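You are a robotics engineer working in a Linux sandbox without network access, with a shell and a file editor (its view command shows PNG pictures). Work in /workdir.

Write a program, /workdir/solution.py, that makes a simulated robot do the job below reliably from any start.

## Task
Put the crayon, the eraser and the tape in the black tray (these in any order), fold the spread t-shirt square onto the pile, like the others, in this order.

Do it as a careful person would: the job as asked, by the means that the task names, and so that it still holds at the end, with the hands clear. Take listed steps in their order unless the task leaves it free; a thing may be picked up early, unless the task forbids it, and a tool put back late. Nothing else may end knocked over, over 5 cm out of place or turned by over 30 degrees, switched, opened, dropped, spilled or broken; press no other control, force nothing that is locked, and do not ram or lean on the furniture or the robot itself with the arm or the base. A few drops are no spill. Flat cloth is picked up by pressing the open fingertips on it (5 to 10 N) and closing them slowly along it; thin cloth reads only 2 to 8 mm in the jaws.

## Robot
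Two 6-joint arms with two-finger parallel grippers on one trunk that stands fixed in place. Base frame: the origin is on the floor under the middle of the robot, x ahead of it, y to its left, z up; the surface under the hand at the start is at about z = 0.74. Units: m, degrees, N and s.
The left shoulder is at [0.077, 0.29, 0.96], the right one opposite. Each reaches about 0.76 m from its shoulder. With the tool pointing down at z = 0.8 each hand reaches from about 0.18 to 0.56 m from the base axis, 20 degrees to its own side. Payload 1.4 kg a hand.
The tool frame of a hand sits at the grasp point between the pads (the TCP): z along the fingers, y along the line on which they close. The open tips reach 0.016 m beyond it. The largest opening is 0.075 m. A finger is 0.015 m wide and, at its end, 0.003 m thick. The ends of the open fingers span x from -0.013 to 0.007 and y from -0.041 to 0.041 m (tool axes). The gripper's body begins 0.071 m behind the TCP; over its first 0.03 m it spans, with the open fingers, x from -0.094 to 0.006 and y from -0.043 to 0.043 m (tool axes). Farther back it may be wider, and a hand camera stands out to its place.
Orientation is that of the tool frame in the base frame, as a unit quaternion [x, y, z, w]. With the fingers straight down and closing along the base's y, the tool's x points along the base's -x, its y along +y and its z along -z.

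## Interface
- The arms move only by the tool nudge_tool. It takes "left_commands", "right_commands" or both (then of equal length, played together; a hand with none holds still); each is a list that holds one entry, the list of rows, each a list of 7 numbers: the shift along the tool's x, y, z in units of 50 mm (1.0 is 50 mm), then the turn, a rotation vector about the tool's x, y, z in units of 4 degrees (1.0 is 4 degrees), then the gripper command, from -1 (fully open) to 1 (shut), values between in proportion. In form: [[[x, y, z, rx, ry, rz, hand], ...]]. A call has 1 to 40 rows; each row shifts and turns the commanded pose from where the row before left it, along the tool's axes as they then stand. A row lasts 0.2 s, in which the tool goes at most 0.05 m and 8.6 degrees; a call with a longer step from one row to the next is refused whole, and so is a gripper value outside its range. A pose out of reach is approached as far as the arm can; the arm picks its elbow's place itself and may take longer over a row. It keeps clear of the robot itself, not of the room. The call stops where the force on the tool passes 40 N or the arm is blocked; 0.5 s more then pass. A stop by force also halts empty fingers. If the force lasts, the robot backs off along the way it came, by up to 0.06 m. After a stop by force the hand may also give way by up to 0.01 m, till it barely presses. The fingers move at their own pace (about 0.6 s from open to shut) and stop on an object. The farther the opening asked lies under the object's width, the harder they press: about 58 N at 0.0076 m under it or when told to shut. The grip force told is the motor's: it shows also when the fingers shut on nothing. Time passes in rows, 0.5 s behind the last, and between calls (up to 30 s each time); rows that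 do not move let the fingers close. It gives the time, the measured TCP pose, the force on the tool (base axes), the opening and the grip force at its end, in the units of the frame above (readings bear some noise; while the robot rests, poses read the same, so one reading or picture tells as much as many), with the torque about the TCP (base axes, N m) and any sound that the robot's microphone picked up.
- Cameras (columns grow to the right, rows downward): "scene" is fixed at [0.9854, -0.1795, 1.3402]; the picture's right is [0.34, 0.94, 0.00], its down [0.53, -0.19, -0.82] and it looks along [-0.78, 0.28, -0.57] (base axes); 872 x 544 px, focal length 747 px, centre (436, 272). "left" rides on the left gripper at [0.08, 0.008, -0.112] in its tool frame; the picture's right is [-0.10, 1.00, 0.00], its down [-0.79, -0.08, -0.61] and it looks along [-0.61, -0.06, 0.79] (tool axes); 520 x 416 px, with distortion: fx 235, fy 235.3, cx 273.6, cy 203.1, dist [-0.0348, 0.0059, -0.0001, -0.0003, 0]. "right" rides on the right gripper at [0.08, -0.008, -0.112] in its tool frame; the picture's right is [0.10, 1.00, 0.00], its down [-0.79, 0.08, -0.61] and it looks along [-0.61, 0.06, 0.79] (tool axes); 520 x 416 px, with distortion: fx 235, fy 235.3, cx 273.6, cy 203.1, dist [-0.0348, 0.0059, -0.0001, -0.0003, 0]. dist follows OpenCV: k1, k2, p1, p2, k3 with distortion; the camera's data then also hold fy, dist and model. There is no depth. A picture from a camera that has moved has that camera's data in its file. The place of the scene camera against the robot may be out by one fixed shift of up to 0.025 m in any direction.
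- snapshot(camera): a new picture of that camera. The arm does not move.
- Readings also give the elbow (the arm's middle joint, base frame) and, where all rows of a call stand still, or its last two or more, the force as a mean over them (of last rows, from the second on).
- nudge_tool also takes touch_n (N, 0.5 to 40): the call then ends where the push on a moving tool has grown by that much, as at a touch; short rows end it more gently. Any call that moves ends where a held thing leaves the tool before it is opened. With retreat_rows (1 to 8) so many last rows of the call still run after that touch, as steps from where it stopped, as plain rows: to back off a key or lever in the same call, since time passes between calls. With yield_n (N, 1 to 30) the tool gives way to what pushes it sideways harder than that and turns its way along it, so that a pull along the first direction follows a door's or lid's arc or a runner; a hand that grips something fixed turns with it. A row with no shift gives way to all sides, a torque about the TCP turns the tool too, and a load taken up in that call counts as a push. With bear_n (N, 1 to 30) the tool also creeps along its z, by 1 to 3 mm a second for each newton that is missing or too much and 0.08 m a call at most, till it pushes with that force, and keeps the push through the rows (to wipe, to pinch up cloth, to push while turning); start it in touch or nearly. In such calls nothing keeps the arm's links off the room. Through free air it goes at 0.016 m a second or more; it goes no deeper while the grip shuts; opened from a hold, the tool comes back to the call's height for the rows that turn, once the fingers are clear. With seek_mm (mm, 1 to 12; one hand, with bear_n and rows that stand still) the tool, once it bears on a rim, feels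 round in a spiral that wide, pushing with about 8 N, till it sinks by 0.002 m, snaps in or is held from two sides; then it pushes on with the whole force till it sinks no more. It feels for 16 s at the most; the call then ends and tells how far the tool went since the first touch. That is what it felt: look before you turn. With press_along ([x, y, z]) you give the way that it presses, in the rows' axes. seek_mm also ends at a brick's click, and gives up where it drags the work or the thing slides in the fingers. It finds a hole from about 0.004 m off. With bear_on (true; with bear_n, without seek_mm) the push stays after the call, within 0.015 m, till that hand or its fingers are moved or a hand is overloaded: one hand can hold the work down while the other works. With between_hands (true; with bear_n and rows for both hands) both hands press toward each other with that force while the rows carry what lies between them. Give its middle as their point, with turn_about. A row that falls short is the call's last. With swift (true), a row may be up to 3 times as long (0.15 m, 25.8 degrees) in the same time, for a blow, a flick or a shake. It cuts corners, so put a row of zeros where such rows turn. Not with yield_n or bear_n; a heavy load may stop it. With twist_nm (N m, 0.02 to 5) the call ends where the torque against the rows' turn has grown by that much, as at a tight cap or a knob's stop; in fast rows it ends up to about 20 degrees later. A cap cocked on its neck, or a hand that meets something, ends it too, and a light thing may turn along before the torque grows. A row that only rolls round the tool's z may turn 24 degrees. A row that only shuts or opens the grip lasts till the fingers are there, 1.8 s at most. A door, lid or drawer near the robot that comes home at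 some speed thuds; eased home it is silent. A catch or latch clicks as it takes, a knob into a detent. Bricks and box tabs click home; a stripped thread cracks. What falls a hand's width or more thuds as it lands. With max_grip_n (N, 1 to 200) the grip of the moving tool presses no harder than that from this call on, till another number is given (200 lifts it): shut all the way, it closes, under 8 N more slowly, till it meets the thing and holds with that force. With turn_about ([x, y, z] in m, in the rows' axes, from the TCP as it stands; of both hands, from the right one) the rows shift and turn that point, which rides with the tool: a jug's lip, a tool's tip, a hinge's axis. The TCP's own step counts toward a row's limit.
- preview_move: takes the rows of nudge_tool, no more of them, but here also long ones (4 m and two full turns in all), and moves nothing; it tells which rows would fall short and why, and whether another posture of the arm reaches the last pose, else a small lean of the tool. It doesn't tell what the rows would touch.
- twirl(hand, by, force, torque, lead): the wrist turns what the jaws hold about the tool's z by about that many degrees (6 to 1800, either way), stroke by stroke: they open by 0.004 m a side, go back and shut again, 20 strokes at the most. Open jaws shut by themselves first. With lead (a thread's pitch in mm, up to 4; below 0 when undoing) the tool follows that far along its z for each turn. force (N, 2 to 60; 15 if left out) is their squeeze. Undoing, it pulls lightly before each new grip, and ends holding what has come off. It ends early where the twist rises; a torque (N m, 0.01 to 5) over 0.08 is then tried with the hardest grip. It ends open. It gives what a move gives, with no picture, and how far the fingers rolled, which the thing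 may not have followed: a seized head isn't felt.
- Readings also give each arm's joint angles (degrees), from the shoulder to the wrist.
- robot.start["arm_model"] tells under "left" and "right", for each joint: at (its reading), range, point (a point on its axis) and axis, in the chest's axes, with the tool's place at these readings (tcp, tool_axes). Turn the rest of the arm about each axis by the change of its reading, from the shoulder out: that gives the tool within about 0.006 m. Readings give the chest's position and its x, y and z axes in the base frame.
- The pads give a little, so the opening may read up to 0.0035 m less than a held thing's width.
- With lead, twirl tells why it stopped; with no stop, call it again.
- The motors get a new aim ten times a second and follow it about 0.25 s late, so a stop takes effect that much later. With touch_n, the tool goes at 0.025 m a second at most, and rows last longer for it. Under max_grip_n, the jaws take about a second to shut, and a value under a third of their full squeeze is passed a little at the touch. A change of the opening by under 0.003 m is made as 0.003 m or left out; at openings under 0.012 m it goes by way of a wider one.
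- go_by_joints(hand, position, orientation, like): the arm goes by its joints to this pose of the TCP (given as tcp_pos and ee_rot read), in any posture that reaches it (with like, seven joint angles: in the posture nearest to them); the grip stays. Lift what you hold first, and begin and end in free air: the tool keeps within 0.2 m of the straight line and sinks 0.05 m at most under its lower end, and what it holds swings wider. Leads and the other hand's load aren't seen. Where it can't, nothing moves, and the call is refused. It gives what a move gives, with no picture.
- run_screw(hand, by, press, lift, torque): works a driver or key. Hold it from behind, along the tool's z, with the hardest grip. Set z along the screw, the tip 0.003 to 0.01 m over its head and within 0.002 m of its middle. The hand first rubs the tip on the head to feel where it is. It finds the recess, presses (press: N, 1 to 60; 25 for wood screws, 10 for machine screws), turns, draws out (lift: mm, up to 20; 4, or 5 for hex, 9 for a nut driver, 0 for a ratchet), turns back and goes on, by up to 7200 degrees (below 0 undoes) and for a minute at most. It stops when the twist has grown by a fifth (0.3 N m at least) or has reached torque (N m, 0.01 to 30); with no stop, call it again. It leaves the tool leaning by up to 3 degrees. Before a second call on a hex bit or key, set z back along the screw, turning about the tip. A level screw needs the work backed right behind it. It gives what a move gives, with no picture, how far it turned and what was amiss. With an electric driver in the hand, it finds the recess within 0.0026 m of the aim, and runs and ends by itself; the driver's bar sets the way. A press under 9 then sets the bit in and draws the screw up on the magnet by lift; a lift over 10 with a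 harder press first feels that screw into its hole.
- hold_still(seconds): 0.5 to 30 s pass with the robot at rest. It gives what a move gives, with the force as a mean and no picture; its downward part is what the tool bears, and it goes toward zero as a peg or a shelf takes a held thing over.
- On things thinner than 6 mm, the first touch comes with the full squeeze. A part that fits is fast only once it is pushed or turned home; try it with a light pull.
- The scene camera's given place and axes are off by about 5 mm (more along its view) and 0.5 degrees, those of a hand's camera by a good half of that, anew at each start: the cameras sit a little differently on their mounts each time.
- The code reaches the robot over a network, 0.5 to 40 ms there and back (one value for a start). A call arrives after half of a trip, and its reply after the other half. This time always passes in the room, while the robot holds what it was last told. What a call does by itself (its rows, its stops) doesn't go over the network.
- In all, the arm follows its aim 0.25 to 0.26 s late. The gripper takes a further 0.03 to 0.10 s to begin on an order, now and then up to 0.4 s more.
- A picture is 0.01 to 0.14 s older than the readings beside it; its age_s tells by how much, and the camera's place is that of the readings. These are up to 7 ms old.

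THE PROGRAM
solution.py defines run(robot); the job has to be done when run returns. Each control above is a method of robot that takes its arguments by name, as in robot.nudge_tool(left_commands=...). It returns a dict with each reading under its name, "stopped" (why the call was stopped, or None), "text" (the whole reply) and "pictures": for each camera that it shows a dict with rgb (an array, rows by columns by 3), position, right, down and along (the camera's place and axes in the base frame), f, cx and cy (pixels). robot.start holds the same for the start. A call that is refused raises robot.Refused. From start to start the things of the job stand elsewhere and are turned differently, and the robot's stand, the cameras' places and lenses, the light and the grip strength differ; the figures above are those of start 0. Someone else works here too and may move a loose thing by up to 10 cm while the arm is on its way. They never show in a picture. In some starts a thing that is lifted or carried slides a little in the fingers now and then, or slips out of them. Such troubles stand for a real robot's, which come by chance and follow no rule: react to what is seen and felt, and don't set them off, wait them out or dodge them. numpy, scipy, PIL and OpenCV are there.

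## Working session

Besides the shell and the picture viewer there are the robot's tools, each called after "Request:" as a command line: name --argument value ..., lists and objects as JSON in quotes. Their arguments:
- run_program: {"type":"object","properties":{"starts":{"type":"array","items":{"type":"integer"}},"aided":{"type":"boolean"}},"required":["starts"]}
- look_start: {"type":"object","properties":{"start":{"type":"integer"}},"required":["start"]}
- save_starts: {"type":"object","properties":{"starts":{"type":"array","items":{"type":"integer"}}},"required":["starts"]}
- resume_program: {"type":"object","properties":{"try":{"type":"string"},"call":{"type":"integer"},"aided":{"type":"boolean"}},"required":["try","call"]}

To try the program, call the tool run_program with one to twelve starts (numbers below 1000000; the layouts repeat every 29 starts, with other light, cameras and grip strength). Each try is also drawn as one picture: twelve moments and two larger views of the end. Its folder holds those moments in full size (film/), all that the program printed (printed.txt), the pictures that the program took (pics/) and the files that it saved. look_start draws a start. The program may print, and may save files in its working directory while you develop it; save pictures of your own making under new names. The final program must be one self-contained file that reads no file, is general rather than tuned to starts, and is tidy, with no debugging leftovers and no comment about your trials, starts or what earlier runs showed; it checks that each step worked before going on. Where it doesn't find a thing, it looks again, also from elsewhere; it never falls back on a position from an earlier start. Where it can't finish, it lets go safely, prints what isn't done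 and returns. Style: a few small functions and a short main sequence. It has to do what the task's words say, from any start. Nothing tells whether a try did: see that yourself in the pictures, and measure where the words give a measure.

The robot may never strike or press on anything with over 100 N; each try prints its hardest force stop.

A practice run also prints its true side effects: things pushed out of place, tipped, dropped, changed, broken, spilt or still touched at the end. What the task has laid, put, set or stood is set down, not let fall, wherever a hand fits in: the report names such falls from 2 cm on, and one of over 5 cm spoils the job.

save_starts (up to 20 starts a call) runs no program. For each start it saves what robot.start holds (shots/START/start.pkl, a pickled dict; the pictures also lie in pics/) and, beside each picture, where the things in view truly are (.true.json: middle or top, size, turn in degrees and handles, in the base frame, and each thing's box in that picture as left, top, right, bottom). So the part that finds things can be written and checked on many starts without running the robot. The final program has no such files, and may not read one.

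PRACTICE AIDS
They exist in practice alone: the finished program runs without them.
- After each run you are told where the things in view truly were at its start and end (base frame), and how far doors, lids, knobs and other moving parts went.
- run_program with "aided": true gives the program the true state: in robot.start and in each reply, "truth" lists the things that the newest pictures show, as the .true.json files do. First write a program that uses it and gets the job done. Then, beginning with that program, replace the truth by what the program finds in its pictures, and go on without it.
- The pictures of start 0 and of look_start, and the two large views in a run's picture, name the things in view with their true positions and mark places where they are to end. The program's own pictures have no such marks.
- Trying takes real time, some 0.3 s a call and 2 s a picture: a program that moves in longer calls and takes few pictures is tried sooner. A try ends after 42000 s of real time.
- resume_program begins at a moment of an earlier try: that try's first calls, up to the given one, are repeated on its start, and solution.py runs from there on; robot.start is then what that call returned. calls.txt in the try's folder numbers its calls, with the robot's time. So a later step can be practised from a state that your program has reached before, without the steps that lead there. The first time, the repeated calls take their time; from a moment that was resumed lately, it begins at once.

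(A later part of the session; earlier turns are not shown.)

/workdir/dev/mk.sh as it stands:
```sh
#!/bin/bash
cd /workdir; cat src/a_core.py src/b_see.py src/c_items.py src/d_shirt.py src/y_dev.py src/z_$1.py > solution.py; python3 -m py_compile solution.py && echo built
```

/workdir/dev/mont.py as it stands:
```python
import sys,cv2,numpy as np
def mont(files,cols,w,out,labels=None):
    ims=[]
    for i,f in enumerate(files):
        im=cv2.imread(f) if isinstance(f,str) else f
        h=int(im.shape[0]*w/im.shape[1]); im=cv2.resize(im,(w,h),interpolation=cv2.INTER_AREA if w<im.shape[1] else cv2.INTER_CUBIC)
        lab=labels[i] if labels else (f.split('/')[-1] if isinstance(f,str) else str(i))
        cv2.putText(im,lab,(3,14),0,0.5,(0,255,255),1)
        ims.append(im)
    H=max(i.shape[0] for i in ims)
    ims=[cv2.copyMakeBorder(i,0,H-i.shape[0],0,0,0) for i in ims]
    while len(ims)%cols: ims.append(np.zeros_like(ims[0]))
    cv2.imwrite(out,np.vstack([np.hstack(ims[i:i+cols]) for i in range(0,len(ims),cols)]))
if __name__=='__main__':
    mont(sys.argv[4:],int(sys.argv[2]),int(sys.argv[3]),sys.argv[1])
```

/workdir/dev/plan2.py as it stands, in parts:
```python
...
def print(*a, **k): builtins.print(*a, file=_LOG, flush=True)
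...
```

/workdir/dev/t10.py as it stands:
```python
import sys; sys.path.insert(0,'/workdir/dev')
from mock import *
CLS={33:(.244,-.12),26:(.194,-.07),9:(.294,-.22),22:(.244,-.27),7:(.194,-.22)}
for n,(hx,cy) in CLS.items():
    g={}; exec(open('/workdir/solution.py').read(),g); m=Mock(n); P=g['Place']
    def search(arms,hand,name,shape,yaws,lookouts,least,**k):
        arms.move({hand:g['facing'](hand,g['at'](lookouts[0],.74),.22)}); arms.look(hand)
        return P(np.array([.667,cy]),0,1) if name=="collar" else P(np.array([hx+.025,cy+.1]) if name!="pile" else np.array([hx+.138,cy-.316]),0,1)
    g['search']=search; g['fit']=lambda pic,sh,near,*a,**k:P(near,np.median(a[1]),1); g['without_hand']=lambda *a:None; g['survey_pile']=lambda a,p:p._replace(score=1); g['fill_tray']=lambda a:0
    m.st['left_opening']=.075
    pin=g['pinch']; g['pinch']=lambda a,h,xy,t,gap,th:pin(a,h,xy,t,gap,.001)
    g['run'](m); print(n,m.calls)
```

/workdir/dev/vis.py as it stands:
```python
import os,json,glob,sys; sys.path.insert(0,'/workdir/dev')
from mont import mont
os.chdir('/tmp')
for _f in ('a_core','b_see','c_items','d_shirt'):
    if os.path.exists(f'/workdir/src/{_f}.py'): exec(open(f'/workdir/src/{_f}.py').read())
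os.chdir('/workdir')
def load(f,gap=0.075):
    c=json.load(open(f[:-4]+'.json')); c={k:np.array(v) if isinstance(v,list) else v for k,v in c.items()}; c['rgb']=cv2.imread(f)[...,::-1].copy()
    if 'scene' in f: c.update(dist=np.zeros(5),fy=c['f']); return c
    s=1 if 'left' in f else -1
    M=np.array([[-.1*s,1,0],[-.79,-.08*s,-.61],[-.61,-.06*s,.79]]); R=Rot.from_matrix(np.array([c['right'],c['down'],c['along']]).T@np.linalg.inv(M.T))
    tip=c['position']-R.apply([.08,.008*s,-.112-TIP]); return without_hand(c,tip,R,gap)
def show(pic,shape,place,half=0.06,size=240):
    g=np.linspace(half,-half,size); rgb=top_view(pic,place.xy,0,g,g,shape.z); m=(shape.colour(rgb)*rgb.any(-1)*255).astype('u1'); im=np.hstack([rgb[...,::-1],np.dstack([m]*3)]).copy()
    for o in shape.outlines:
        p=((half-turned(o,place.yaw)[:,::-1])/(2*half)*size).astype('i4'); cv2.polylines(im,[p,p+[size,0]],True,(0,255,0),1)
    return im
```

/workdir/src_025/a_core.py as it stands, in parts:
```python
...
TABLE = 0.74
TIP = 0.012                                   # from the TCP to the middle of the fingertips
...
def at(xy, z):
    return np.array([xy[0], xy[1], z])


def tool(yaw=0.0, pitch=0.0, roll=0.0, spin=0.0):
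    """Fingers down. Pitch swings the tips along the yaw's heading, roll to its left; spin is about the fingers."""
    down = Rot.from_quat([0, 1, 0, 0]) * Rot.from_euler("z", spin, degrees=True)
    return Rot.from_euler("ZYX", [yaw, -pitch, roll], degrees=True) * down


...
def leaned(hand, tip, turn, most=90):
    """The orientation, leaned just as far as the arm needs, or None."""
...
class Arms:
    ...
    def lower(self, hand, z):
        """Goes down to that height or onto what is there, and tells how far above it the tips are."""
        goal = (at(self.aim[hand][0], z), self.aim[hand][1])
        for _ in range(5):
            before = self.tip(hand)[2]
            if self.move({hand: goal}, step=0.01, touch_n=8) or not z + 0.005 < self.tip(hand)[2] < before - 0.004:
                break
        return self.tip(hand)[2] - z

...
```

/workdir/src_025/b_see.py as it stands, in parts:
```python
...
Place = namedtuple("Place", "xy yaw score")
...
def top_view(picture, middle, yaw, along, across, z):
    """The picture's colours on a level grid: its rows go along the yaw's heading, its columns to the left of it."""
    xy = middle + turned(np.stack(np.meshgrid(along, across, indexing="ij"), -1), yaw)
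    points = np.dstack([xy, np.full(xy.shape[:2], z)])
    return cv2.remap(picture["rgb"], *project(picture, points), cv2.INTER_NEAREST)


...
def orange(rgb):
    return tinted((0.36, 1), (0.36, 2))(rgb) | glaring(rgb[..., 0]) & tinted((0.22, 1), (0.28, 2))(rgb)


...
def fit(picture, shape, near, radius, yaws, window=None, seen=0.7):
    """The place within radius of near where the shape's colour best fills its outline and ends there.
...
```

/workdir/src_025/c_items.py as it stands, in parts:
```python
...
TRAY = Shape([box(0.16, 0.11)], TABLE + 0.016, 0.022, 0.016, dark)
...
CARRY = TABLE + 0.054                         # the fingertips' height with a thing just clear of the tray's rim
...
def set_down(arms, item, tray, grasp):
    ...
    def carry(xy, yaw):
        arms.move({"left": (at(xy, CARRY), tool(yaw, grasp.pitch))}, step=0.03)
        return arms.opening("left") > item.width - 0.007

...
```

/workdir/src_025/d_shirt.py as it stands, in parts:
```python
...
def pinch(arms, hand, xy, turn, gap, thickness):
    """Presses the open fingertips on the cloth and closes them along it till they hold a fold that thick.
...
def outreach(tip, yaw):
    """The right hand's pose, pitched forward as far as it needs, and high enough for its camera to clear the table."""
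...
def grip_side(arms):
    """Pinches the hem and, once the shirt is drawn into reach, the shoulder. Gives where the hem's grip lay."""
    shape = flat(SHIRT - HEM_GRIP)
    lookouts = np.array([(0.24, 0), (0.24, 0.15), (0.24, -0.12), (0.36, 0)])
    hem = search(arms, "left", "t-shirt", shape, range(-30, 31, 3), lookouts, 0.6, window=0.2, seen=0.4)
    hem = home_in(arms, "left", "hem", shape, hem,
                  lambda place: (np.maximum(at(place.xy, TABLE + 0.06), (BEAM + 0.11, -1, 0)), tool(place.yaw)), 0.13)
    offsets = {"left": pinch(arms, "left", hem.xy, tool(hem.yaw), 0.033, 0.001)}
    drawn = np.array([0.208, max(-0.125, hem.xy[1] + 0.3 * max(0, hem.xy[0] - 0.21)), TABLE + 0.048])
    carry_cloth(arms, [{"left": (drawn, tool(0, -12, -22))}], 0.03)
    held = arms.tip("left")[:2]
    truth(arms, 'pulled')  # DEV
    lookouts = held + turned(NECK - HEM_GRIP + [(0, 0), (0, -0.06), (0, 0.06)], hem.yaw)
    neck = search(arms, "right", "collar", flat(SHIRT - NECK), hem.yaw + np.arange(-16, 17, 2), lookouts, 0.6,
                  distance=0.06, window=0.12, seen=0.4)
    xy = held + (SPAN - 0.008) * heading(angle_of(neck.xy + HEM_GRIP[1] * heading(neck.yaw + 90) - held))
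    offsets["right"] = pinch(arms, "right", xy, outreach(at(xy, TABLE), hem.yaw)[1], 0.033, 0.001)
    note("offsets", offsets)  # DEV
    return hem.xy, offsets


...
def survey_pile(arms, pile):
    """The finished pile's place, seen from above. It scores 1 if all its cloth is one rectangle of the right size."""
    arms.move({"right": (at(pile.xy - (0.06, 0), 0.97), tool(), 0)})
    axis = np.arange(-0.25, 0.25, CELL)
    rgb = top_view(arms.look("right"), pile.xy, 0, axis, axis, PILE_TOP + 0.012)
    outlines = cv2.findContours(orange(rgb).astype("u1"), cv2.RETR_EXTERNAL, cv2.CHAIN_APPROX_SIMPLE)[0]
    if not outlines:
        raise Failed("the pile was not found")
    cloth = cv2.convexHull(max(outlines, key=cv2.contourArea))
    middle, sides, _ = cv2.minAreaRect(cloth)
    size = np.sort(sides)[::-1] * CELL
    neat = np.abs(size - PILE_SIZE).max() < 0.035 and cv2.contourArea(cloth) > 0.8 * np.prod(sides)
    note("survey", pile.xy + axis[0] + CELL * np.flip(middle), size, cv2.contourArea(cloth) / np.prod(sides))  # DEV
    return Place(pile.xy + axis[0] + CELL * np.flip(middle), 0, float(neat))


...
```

View /workdir/dev/m1.png

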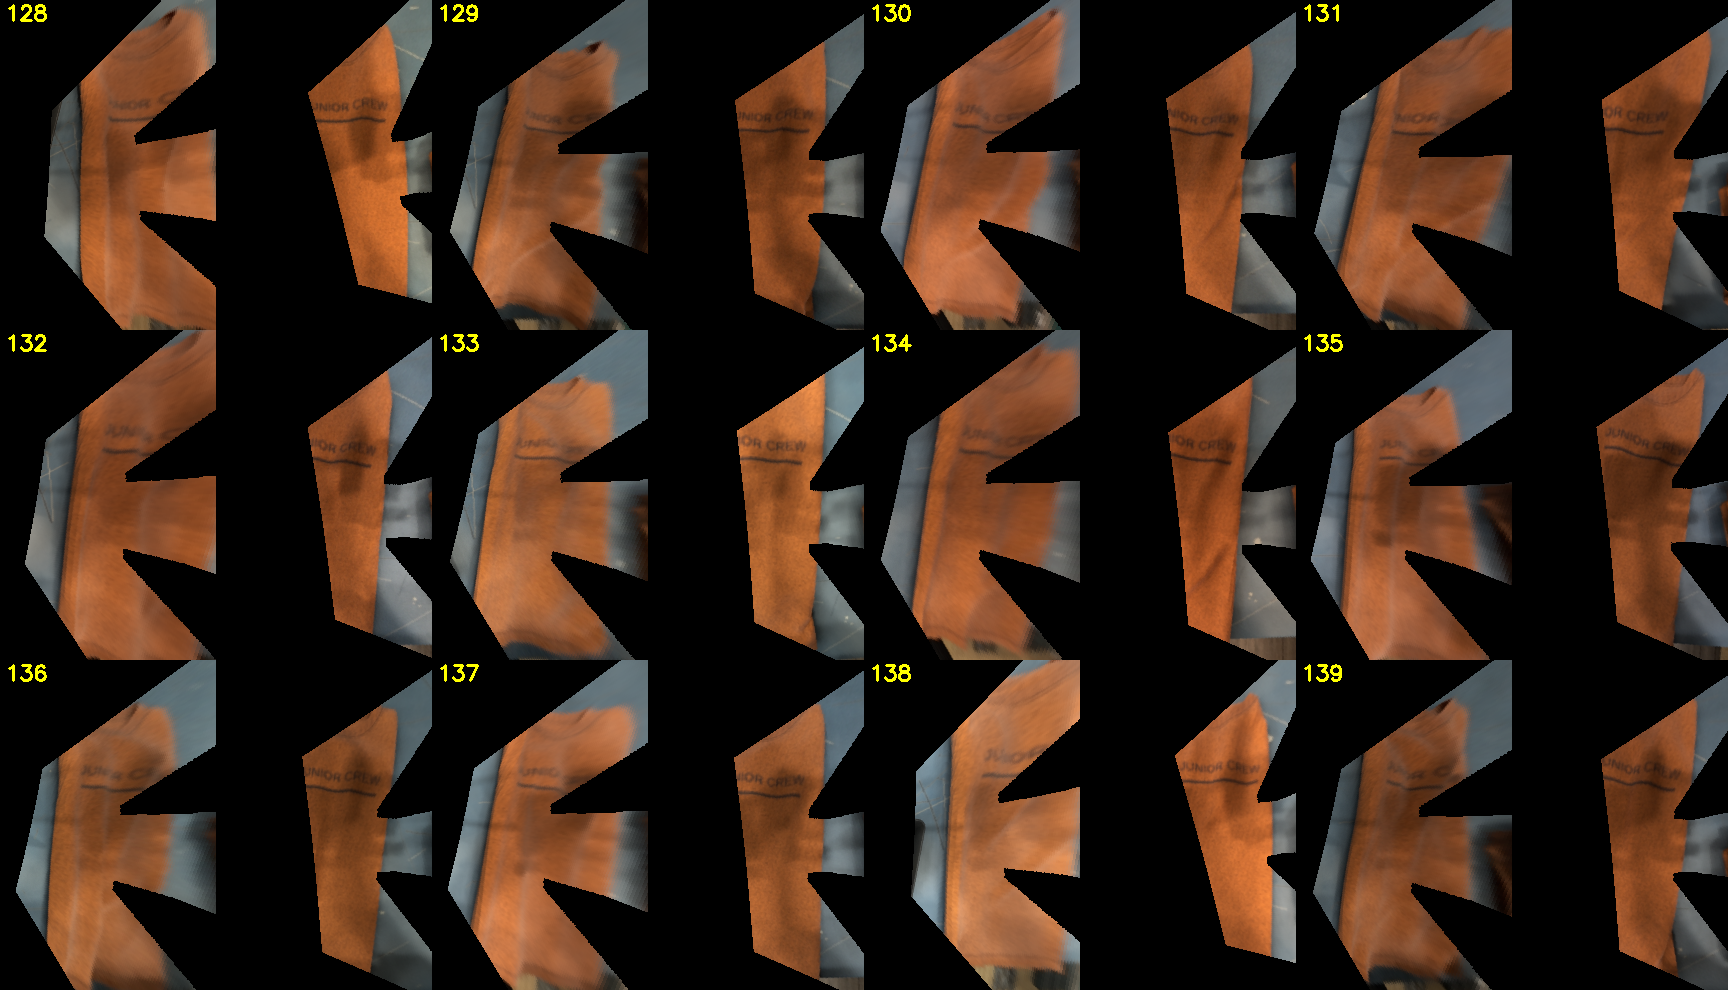

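```bash
cd /workdir; for r in 018 019 020 021 022 023; do d=$(ls -d runs/${r}_* | head -1); echo $r; grep -A2 '^ZIGZAG' $d/solution.py | head -2; grep -n 'right = at(hem' $d/solution.py; done
cat > dev/e9.py <<'E'
import re,ast,sys,glob,numpy as np
rows=[]
for run in sys.argv[1:]:
  for d in sorted(glob.glob(f'/workdir/runs/{run}_start*'),key=lambda d:int(d.split('start')[1])):
    S={};tips={};pin=None;off=None;Z=[];err=[]
    for l in open(d+'/log.txt'):
        m=re.match(r" t=\S+ (\w) n=(\d+) tip=\[(.*?)\] err=\[(.*?)\].*op=(\S+)",l)
        if m:
            tips[m[1]]=np.array(m[3].split(),float)
            if 'bear_n' in l and m[1]=='r' and 'strip' not in S: pin=tips['r']
            if off and m[1]=='r' and len(Z)<3: Z.append((tips['l'],tips['r'])); err.append(np.array(m[4].split(),float))
        if l.startswith('offsets'): off=[float(x) for x in re.findall(r"-?\d+\.\d+(?:e-\d+)?",l)]
        m=re.match(r"   TRUTH (\w+) shirt (.*)",l)
        if m: S[m[1]]=ast.literal_eval(m[2])
    if 'strip' not in S or len(Z)<3: continue
    C=np.array(S['strip']['corners'])[:,:2]; C=C[np.argsort(C[:,0])]; n=np.array(S['strip']['neck'][:2]); a=C[:2].mean(0)
    ax=n-a; ax/=np.linalg.norm(ax); lat=np.array([-ax[1],ax[0]])
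    O=(np.array(S['strip']['own_corners'])[:,:2]-n)@lat*1000
    n0=np.array(S['pulled']['neck'][:2]); P=np.array(S['pulled']['own_corners'])[:,:2]; la=P[3]-P[2]; la/=np.linalg.norm(la)
    fr,fl=(275-O[2])/2,(275+O[3])/2; pl=(pin[:2]-n0)@la*1000; reach=np.linalg.norm(pin[:2]-[.06,-.3])
    rows.append([fr,fl,(182-O[1])/2,off[1]*1000,Z[1][1][2]*1000-740,Z[1][1][2]*1000-740-1.7*off[1]*1000,pl,reach*1000,Z[1][0][2]*1000-740-off[0]*1000,off[0]*1000])
    print(run,'%2s'%d.split('start')[1],'fr %.0f fl %.0f hemr %.0f off %.0f rz %.0f rz-off %.0f pinlat %.0f reach %.0f lz %.0f loff %.0f'%tuple(rows[-1]),'y',Z[1][1][1].round(3),Z[2][1][1].round(3))
R=np.array(rows); np.set_printoptions(precision=2,suppress=True,linewidth=200); print(np.corrcoef(R.T)[:4]); print(R.mean(0),R.std(0))
for cols in ([3],[4],[3,4],[3,6],[3,5,6],[6,7],[3,6,7]):
    X=np.c_[np.ones(len(R)),R[:,cols]-R[:,cols].mean(0)]; b=np.linalg.lstsq(X,R[:,0],rcond=None)[0]; print(cols,b,(R[:,0]-X@b).std())
E
python3 dev/e9.py 020 022 023
```

```text
018
ZIGZAG = [(-0.04, 0.385, -50), (-0.05, 0.355, -50), (-0.12, 0.28, -50), (-0.175, 0.2, -60), (-0.153, 0.168, -50),
          (-0.095, 0.105, -45), (-0.055, 0.052, -30), (-0.033, 0.03, -30), (0, 0.019, -30)]
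556:        right = at(hem + SPAN * heading(yaw), TABLE + height + offsets["right"] * (1 + 0.7 * rise))
019
ZIGZAG = [(-0.04, 0.385, -50), (-0.05, 0.355, -50), (-0.12, 0.28, -50), (-0.175, 0.2, -60), (-0.153, 0.168, -50),
          (-0.095, 0.105, -45), (-0.055, 0.052, -30), (-0.033, 0.03, -30), (0, 0.019, -30)]
558:        right = at(hem + SPAN * heading(yaw), TABLE + height + offsets["right"] * (1 + 0.7 * rise))
020
ZIGZAG = [(-0.04, 0.385, -50), (-0.05, 0.355, -50), (-0.12, 0.28, -50), (-0.181, 0.207, -60), (-0.156, 0.171, -50),
          (-0.095, 0.105, -45), (-0.055, 0.052, -30), (-0.033, 0.03, -30), (0, 0.019, -30)]
581:        right = at(hem + SPAN * heading(yaw), TABLE + height + offsets["right"] * (1 + 0.7 * rise))
021
ZIGZAG = [(-0.04, 0.385, -50), (-0.05, 0.355, -50), (-0.12, 0.28, -50), (-0.181, 0.207, -60), (-0.156, 0.171, -50),
          (-0.095, 0.105, -45), (-0.055, 0.052, -30), (-0.033, 0.03, -30), (0, 0.019, -30)]
581:        right = at(hem + SPAN * heading(yaw), TABLE + height + offsets["right"] * (1 + 0.7 * rise))
022
ZIGZAG = [(-0.04, 0.385, -50), (-0.05, 0.355, -50), (-0.12, 0.28, -50), (-0.181, 0.207, -60), (-0.156, 0.171, -50),
          (-0.095, 0.105, -45), (-0.055, 0.052, -30), (-0.033, 0.03, -30), (0, 0.019, -30)]
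581:        right = at(hem + SPAN * heading(yaw), TABLE + height + offsets["right"] * (1 + 0.7 * rise))
023
ZIGZAG = [(-0.04, 0.385, -50), (-0.05, 0.355, -50), (-0.12, 0.28, -50), (-0.181, 0.207, -60), (-0.156, 0.171, -50),
          (-0.095, 0.105, -45), (-0.055, 0.052, -30), (-0.033, 0.03, -30), (0, 0.019, -30)]
586:        right = at(hem + SPAN * heading(yaw), TABLE + height + offsets["right"] * (1 + 0.7 * rise))
020  2 fr 108 fl 103 hemr 112 off 2 rz 212 rz-off 209 pinlat 97 reach 632 lz 198 loff 0 y -0.152 0.027
020  3 fr 121 fl 102 hemr 106 off 14 rz 238 rz-off 213 pinlat 110 reach 685 lz 196 loff 2 y -0.152 0.027
020  6 fr 117 fl 102 hemr 106 off -5 rz 203 rz-off 211 pinlat 81 reach 617 lz 198 loff 6 y -0.153 0.028
020  7 fr 102 fl 103 hemr 107 off 7 rz 221 rz-off 209 pinlat 101 reach 608 lz 197 loff 4 y -0.152 0.028
020  9 fr 130 fl 101 hemr 115 off 1 rz 212 rz-off 210 pinlat 96 reach 618 lz 197 loff 1 y -0.152 0.028
020 18 fr 124 fl 100 hemr 109 off 6 rz 217 rz-off 206 pinlat 100 reach 639 lz 200 loff 1 y -0.154 0.024
020 22 fr 114 fl 103 hemr 109 off -2 rz 209 rz-off 213 pinlat 95 reach 597 lz 197 loff 7 y -0.154 0.029
020 25 fr 118 fl 97 hemr 108 off -6 rz 202 rz-off 212 pinlat 89 reach 628 lz 195 loff 2 y -0.154 0.03
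020 26 fr 114 fl 103 hemr 104 off 8 rz 223 rz-off 209 pinlat 106 reach 672 lz 196 loff 1 y -0.156 0.03
020 28 fr 117 fl 111 hemr 113 off -6 rz 198 rz-off 209 pinlat 103 reach 615 lz 194 loff 2 y -0.153 0.026
020 32 fr 125 fl 97 hemr 105 off 14 rz 236 rz-off 212 pinlat 111 reach 682 lz 196 loff 2 y -0.155 0.03
020 33 fr 128 fl 99 hemr 112 off 3 rz 219 rz-off 214 pinlat 93 reach 654 lz 198 loff 0 y -0.153 0.029
022  1 fr 113 fl 100 hemr 112 off 3 rz 216 rz-off 211 pinlat 90 reach 618 lz 197 loff 4 y -0.152 0.028
022  3 fr 121 fl 99 hemr 110 off 15 rz 239 rz-off 214 pinlat 108 reach 685 lz 196 loff 2 y -0.152 0.029
022  4 fr 126 fl 100 hemr 113 off 3 rz 215 rz-off 209 pinlat 95 reach 654 lz 196 loff 0 y -0.151 0.03
022  7 fr 109 fl 105 hemr 109 off 7 rz 220 rz-off 208 pinlat 103 reach 607 lz 198 loff 5 y -0.152 0.028
022  8 fr 119 fl 106 hemr 121 off 1 rz 215 rz-off 213 pinlat 98 reach 640 lz 196 loff 2 y -0.154 0.03
022 11 fr 121 fl 89 hemr 115 off 2 rz 214 rz-off 211 pinlat 88 reach 637 lz 198 loff 0 y -0.152 0.028
022 15 fr 143 fl 94 hemr 101 off 16 rz 241 rz-off 213 pinlat 110 reach 676 lz 198 loff 3 y -0.152 0.027
022 16 fr 113 fl 113 hemr 103 off 1 rz 210 rz-off 209 pinlat 100 reach 610 lz 200 loff 6 y -0.15 0.026
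022 25 fr 126 fl 95 hemr 111 off -5 rz 205 rz-off 214 pinlat 94 reach 630 lz 196 loff 2 y -0.153 0.029
022 27 fr 131 fl 107 hemr 111 off 1 rz 213 rz-off 212 pinlat 105 reach 670 lz 201 loff 1 y -0.153 0.03
022 33 fr 113 fl 103 hemr 110 off 3 rz 214 rz-off 209 pinlat 99 reach 654 lz 194 loff 0 y -0.153 0.024
023  5 fr 127 fl 87 hemr 110 off 9 rz 230 rz-off 215 pinlat 89 reach 652 lz 197 loff -0 y -0.151 0.028
023 10 fr 127 fl 107 hemr 113 off 4 rz 215 rz-off 209 pinlat 101 reach 640 lz 198 loff -2 y -0.153 0.025
023 12 fr 120 fl 108 hemr 104 off 1 rz 209 rz-off 207 pinlat 95 reach 592 lz 199 loff 7 y -0.152 0.027
023 13 fr 112 fl 99 hemr 106 off 1 rz 214 rz-off 212 pinlat 82 reach 602 lz 196 loff 0 y -0.152 0.029
023 14 fr 118 fl 107 hemr 115 off 4 rz 218 rz-off 212 pinlat 101 reach 659 lz 195 loff 0 y -0.153 0.031
023 17 fr 116 fl 103 hemr 119 off 6 rz 220 rz-off 210 pinlat 94 reach 601 lz 199 loff 3 y -0.152 0.027
023 19 fr 127 fl 129 hemr 125 off 4 rz 217 rz-off 211 pinlat 109 reach 659 lz 196 loff 1 y -0.151 0.027
023 20 fr 119 fl 107 hemr 110 off -0 rz 209 rz-off 210 pinlat 94 reach 643 lz 197 loff -0 y -0.15 0.028
023 21 fr 125 fl 106 hemr 115 off 2 rz 216 rz-off 213 pinlat 94 reach 631 lz 196 loff 1 y -0.152 0.029
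023 23 fr 110 fl 107 hemr 108 off 3 rz 219 rz-off 214 pinlat 103 reach 626 lz 197 loff 0 y -0.151 0.028
023 24 fr 120 fl 102 hemr 109 off -0 rz 213 rz-off 213 pinlat 99 reach 672 lz 194 loff 1 y -0.151 0.028
[[ 1.   -0.18  0.1   0.23  0.28  0.32  0.19  0.51  0.13 -0.3 ]
 [-0.18  1.    0.36 -0.24 -0.3  -0.33  0.35 -0.13 -0.02  0.14]
 [ 0.1   0.36  1.   -0.23 -0.2   0.09 -0.05 -0.03 -0.12 -0.32]
 [ 0.23 -0.24 -0.23  1.    0.98  0.13  0.59  0.56  0.1  -0.11]]
[119.73 102.84 110.52   3.45 216.81 210.95  98.01 638.36 196.95   1.81] [ 7.88  7.15  5.02  5.55  9.98  2.23  7.42 26.73  1.58  2.16]
[3] [119.73   0.32] 7.67891325132664
[4] [119.73   0.23] 7.55653606190987
[3, 4] [119.73  -1.49   1.03] 7.330317897357508
[3, 6] [119.73   0.25   0.09] 7.659862569251777
[3, 5, 6] [119.73   0.15   1.09   0.14] 7.2807416576597275
[6, 7] [119.73  -0.16   0.17] 6.725731971976455
[3, 6, 7] [119.73  -0.05  -0.14   0.18] 6.722723461349474
```

```bash
cd /workdir; cat > dev/e10.py <<'E'
exec(open('/workdir/dev/vis.py').read())
note=print
class A:
    def move(s,*a): pass
    def look(s,h): return s.p
a=A(); a.p=load(sorted(glob.glob('runs/025_start133/pics/*right.png'))[-1],0); survey_pile(a,Place(a.p['position'][:2]+[.14,0],0,0))
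g=np.linspace(.25,-.25,400); im=top_view(a.p,a.p['position'][:2]+[.14,0],0,g,g,.793); cv2.imwrite('dev/m2.png',np.hstack([im[...,::-1],np.dstack([orange(im)*255]*3).astype('u1')]))
for s,xy in ((135,(.62,.246)),(134,(.516,.253))):
  for f in sorted(glob.glob(f'runs/025_start{s}/pics/*left.png')):
    p=load(f); pl=fit(p,TRAY,np.array(xy),.05,range(140,200,3))
    if pl.score>.7: print(s,f[-12:-9],p['position'].round(2),pl.xy.round(3),pl.yaw,round(pl.score,2))
E
python3 dev/e10.py
```

```text
survey [ 0.30261945 -0.56780796] [0.26501169 0.23667461] 0.8211852336076726
135 008 [0.39 0.19 1.05] [0.61  0.246] 176.0 0.71
135 011 [0.43 0.26 1.02] [0.608 0.244] 179.0 0.71
135 041 [0.43 0.25 1.04] [0.608 0.244] 179.0 0.72
135 044 [0.44 0.26 1.02] [0.61  0.246] 179.0 0.71
135 073 [0.43 0.25 1.04] [0.608 0.244] 179.0 0.71
135 076 [0.43 0.26 1.02] [0.61  0.246] 179.0 0.71
135 112 [0.43 0.26 1.04] [0.578 0.256] 176.0 0.71
134 004 [0.32 0.16 1.08] [0.524 0.243] 158.0 0.84
134 008 [0.4  0.28 1.05] [0.532 0.249] 158.0 0.87
134 011 [0.32 0.16 1.08] [0.524 0.245] 158.0 0.83
134 036 [0.4  0.26 1.07] [0.532 0.249] 158.0 0.86
134 040 [0.41 0.28 1.05] [0.532 0.251] 158.0 0.88
134 043 [0.32 0.16 1.08] [0.524 0.245] 158.0 0.83
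134 070 [0.4  0.26 1.06] [0.534 0.249] 158.0 0.86
134 073 [0.41 0.28 1.04] [0.532 0.251] 158.0 0.86
134 077 [0.32 0.16 1.08] [0.526 0.245] 158.0 0.83
134 080 [0.39 0.19 1.05] [0.53  0.243] 158.0 0.86
134 098 [0.42 0.25 1.06] [0.532 0.247] 158.0 0.84
134 101 [0.38 0.28 1.05] [0.532 0.251] 158.0 0.82
134 105 [0.32 0.16 1.09] [0.524 0.245] 158.0 0.82
134 108 [0.4  0.19 1.05] [0.53  0.243] 158.0 0.86
134 131 [0.4  0.26 1.07] [0.526 0.259] 158.0 0.83
134 135 [0.4  0.3  1.05] [0.526 0.263] 158.0 0.83
134 138 [0.32 0.16 1.09] [0.518 0.255] 155.0 0.83
134 153 [0.39 0.27 1.07] [0.526 0.259] 155.0 0.82
134 156 [0.4  0.29 1.05] [0.526 0.261] 158.0 0.83
134 159 [0.32 0.16 1.08] [0.518 0.255] 155.0 0.82
134 184 [0.39 0.27 1.07] [0.526 0.263] 158.0 0.86
134 187 [0.4  0.3  1.05] [0.524 0.263] 158.0 0.86
```

View /workdir/runs/025_start135/film.png

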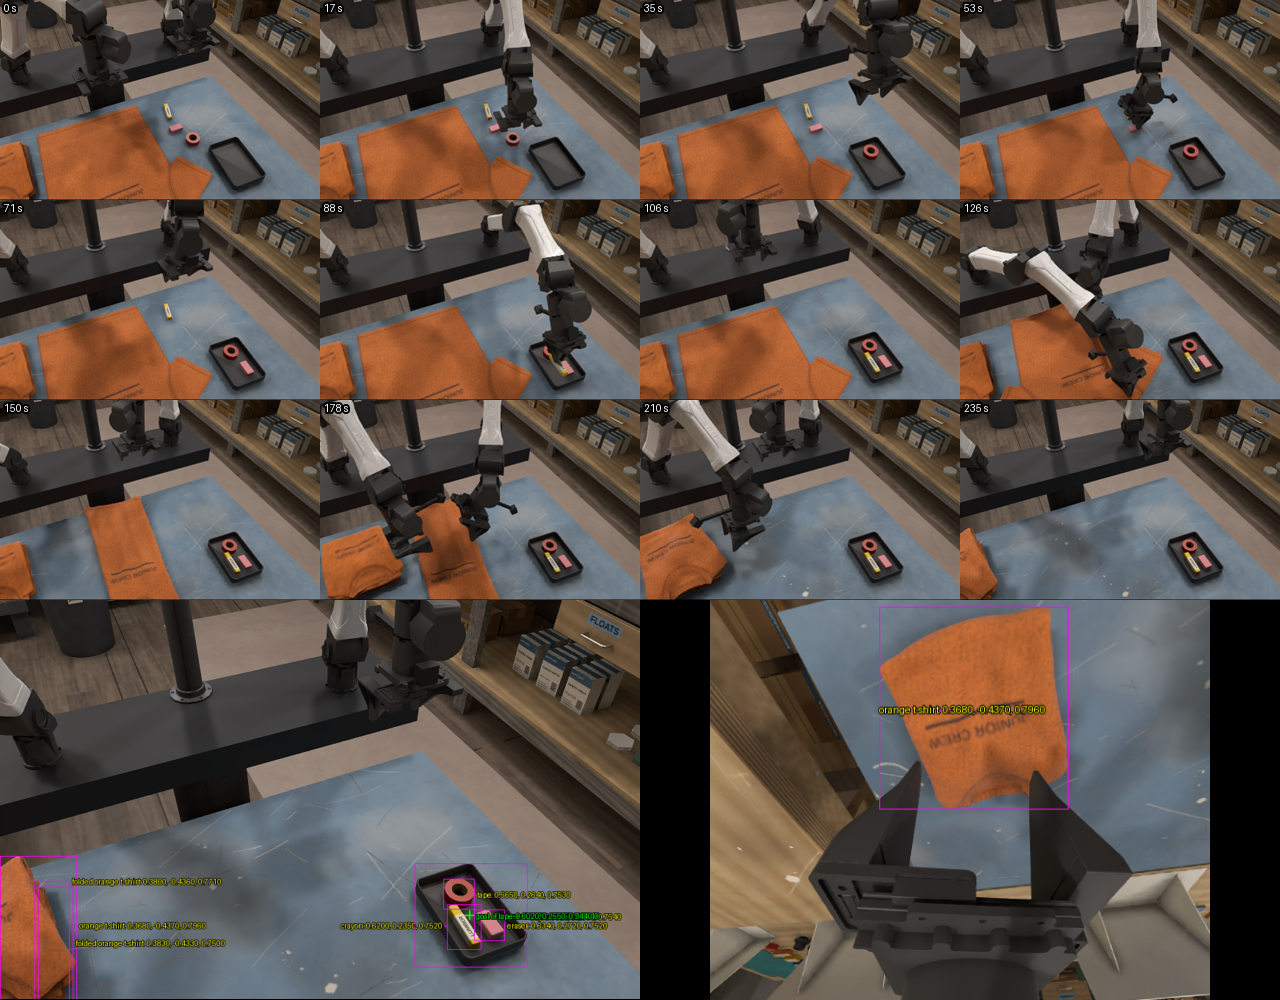

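View /workdir/dev/m2.png

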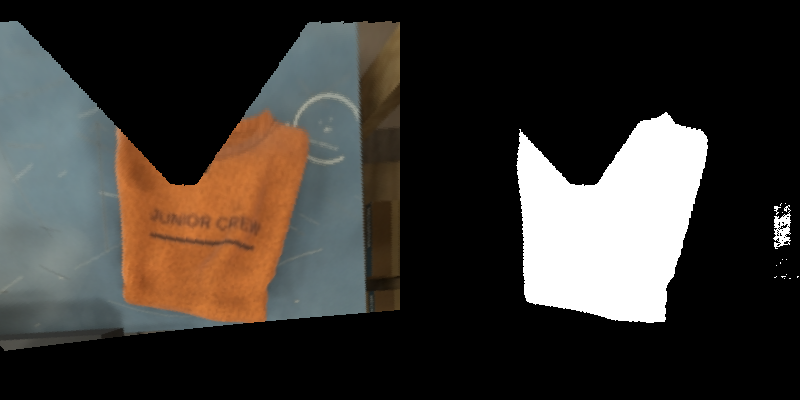

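```bash
cd /workdir; sed -n 66,100p runs/025_start135/calls.txt | tr '\n' ';'; ls runs/025_start135/pics/*left.png | xargs -n1 basename | tr '\n' ' '; cat > dev/e11.py <<'E'
exec(open('/workdir/dev/vis.py').read())
d=f'runs/{sys.argv[1]}/pics/'; fs=[f for f in sorted(glob.glob(d+'*left.png')) if int(sys.argv[2])<=int(f[-12:-9])<=int(sys.argv[3])]
ims=[]
for f in fs:
    p=load(f); im=cv2.imread(f)
    M=np.array([[-.1,1,0],[-.79,-.08,-.61],[-.61,-.06,.79]]); R=Rot.from_matrix(np.array([p['right'],p['down'],p['along']]).T@np.linalg.inv(M.T))
    tip=p['position']-R.apply([.08,.008,-.112-TIP]); e=(R*Rot.from_quat([0,1,0,0]).inv()).as_euler('ZYX',degrees=True)
    cv2.putText(im,f'{f[-12:-9]} {tip.round(3)} {e.round()}',(5,400),0,.55,(0,255,255),2); ims.append(im)
ims+=[ims[0]*0]*(-len(ims)%3); cv2.imwrite('dev/m1.png',np.vstack([np.hstack(ims[i:i+3]) for i in range(0,len(ims),3)]))
E
python3 dev/e11.py 025_start135 84 112
python3 - <<'E'
exec(open('/workdir/dev/vis.py').read())
for z in (.97,1.0,1.02,1.04):
    print(z,[ (xy,(lambda r: None if r is None else round(np.degrees((r*tool().inv()).magnitude())))(leaned('right',at(xy,z),tool()))) for xy in ((.29,-.39),(.27,-.54),(.34,-.59),(.40,-.39),(.40,-.54))])
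E
```

```text
66 71.3 s nudge_tool;67 72.3 s hold_still;68 72.3 s snapshot;69 73.7 s nudge_tool;70 74.7 s hold_still;71 74.7 s snapshot;72 76.1 s nudge_tool;73 77.1 s hold_still;74 77.1 s snapshot;75 78.5 s nudge_tool;76 80.0 s nudge_tool;77 82.5 s nudge_tool;78 83.5 s nudge_tool;79 85.9 s nudge_tool;80 86.9 s hold_still;81 86.9 s snapshot;82 88.1 s nudge_tool;83 88.8 s nudge_tool;84 89.9 s nudge_tool;85 90.9 s hold_still;86 90.9 s snapshot;87 92.0 s nudge_tool;88 94.4 s nudge_tool;89 95.4 s nudge_tool;90 96.5 s nudge_tool;91 97.2 s nudge_tool;92 98.5 s nudge_tool;93 99.8 s nudge_tool;94 100.8 s hold_still;95 100.8 s snapshot;96 102.1 s nudge_tool;97 103.1 s hold_still;98 103.1 s snapshot;99 106.0 s nudge_tool;100 107.0 s hold_still;000_left.png 004_left.png 008_left.png 011_left.png 015_left.png 018_left.png 022_left.png 030_left.png 041_left.png 044_left.png 048_left.png 051_left.png 055_left.png 063_left.png 073_left.png 076_left.png 080_left.png 083_left.png 087_left.png 095_left.png 101_left.png 112_left.png 115_left.png 119_left.png 122_left.png 171_left.png 0.97 [((0.29, -0.39), 0), ((0.27, -0.54), 0), ((0.34, -0.59), 4), ((0.4, -0.39), 0), ((0.4, -0.54), 6)]
1.0 [((0.29, -0.39), 0), ((0.27, -0.54), 2), ((0.34, -0.59), 8), ((0.4, -0.39), 6), ((0.4, -0.54), 10)]
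1.02 [((0.29, -0.39), 4), ((0.27, -0.54), 6), ((0.34, -0.59), 11), ((0.4, -0.39), 9), ((0.4, -0.54), 13)]
1.04 [((0.29, -0.39), 9), ((0.27, -0.54), 10), ((0.34, -0.59), 16), ((0.4, -0.39), 12), ((0.4, -0.54), 17)]
```

View /workdir/dev/m1.png

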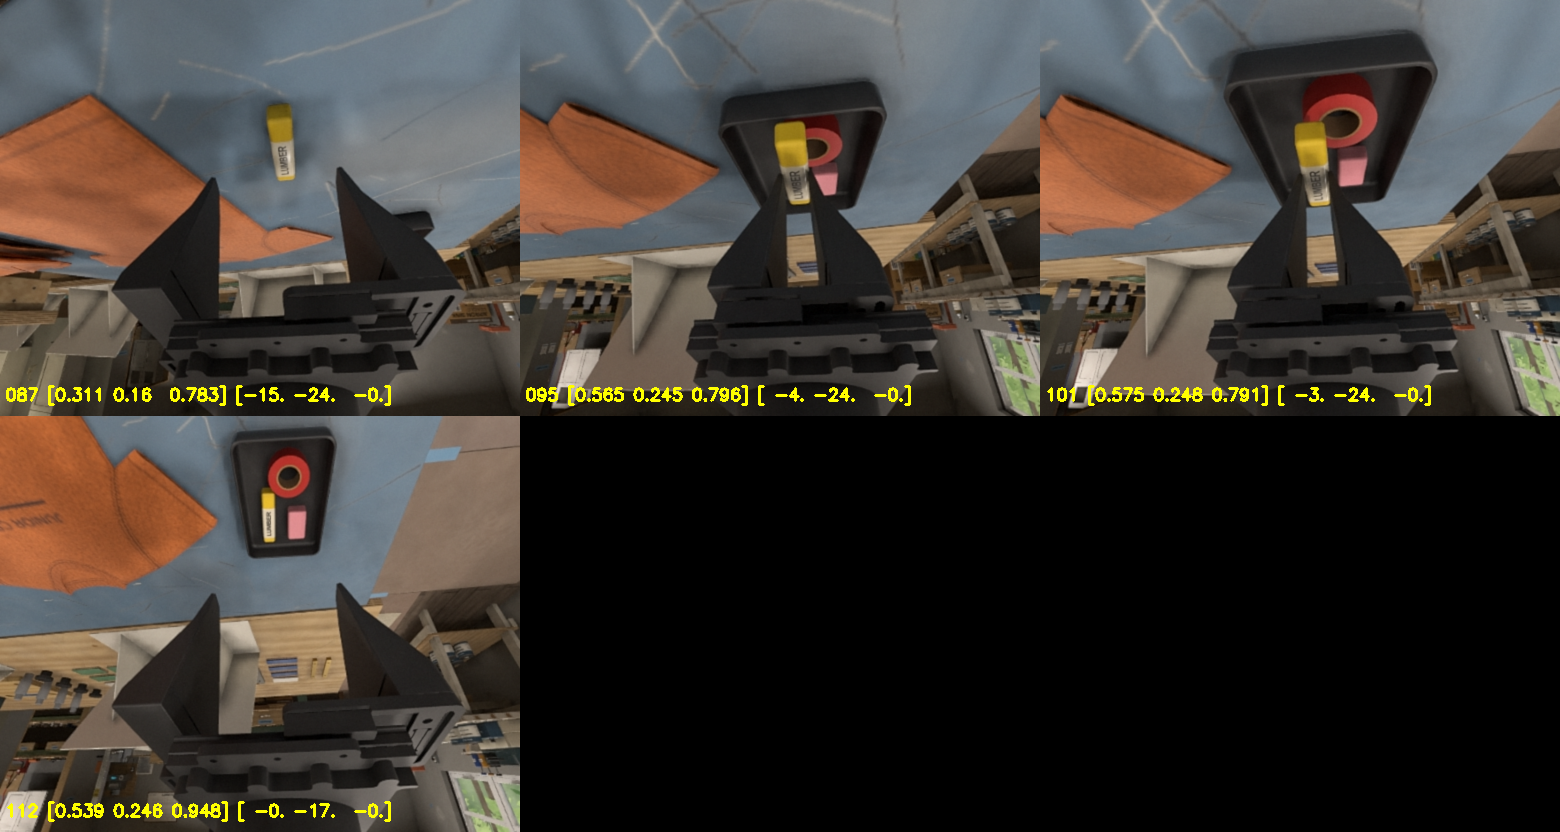

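```bash
cd /workdir; python3 - <<'E'
p='src/a_core.py'; s=open(p).read()
a=s.index('        for _ in range(5):\n            before'); b=s.index('        return self.tip(hand)[2] - z')
s=s[:a]+'''        stops = []
        while len(stops) < 5 and not self.move({hand: goal}, step=0.01, touch_n=8):
            stops.append(self.tip(hand)[2])
            if stops[-1] < z + 0.005 or len(stops) > 1 and stops[-2] - stops[-1] < 0.004:
                break
'''+s[b:]
s=s.replace('''        """Goes down to that height or onto what is there, and tells how far above it the tips are."""
''','''        """Goes down to that height or onto what is there, and tells how far above it the tips are.

        The joints' friction can feel like a touch, so only a second stop at the same height counts.
        """
''')
open(p,'w').write(s)
p='src/c_items.py'; s=open(p).read()
s=s.replace('''        arms.move({"left": (at(xy, CARRY), tool(yaw, grasp.pitch))}, step=0.03)
''','''        tip, turn = arms.aim["left"]
        if tip[2] < CARRY - 0.005:
            arms.move({"left": (at(tip, CARRY), turn)})
        arms.move({"left": (at(xy, CARRY), tool(yaw, grasp.pitch))}, step=0.03)
''')
open(p,'w').write(s)
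p='src/d_shirt.py'; s=open(p).read()
s=s.replace('''(at(pile.xy - (0.06, 0), 0.97), tool(), 0)''','''(at(pile.xy - (0.08, 0), 1.02), tool(0, 8), 0)''')
s=s.replace('''    offsets["right"] = pinch(arms, "right", xy, outreach(at(xy, TABLE), hem.yaw)[1], 0.033, 0.001)
''','''    offsets["right"] = min(0.008, pinch(arms, "right", xy, outreach(at(xy, TABLE), hem.yaw)[1], 0.033, 0.001))
''')
open(p,'w').write(s)
E
sed -n '/def lower/,/def jaws/p' src/a_core.py; dev/final.sh; python3 dev/t10.py 2>&1 | tail; python3 - <<'E'
exec(open('/workdir/dev/vis.py').read())
print([ (xy,(lambda r: None if r is None else round(np.degrees((r*tool(0,8).inv()).magnitude())))(leaned('right',at(xy,1.02),tool(0,8)))) for xy in ((.25,-.39),(.23,-.54),(.30,-.59),(.36,-.39),(.36,-.54))])
E
```

```text
    def lower(self, hand, z):
        """Goes down to that height or onto what is there, and tells how far above it the tips are.

        The joints' friction can feel like a touch, so only a second stop at the same height counts.
        """
        goal = (at(self.aim[hand][0], z), self.aim[hand][1])
        stops = []
        while len(stops) < 5 and not self.move({hand: goal}, step=0.01, touch_n=8):
            stops.append(self.tip(hand)[2])
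            if stops[-1] < z + 0.005 or len(stops) > 1 and stops[-2] - stops[-1] < 0.004:
                break
        return self.tip(hand)[2] - z

    def jaws(self, hands, gap, **options):
768 lines; long: []
33 43
26 43
9 43
22 43
7 43
[((0.25, -0.39), 0), ((0.23, -0.54), 0), ((0.3, -0.59), 4), ((0.36, -0.39), 0), ((0.36, -0.54), 4)]
```

```bash
cd /workdir; wc -l solution.py; python3 dev/t10.py | tail -5; ls runs | tail -5
```

```text
767 solution.py
33 43
26 43
9 43
22 43
7 43
025_start135
025_start136
025_start137
025_start138
025_start139
```

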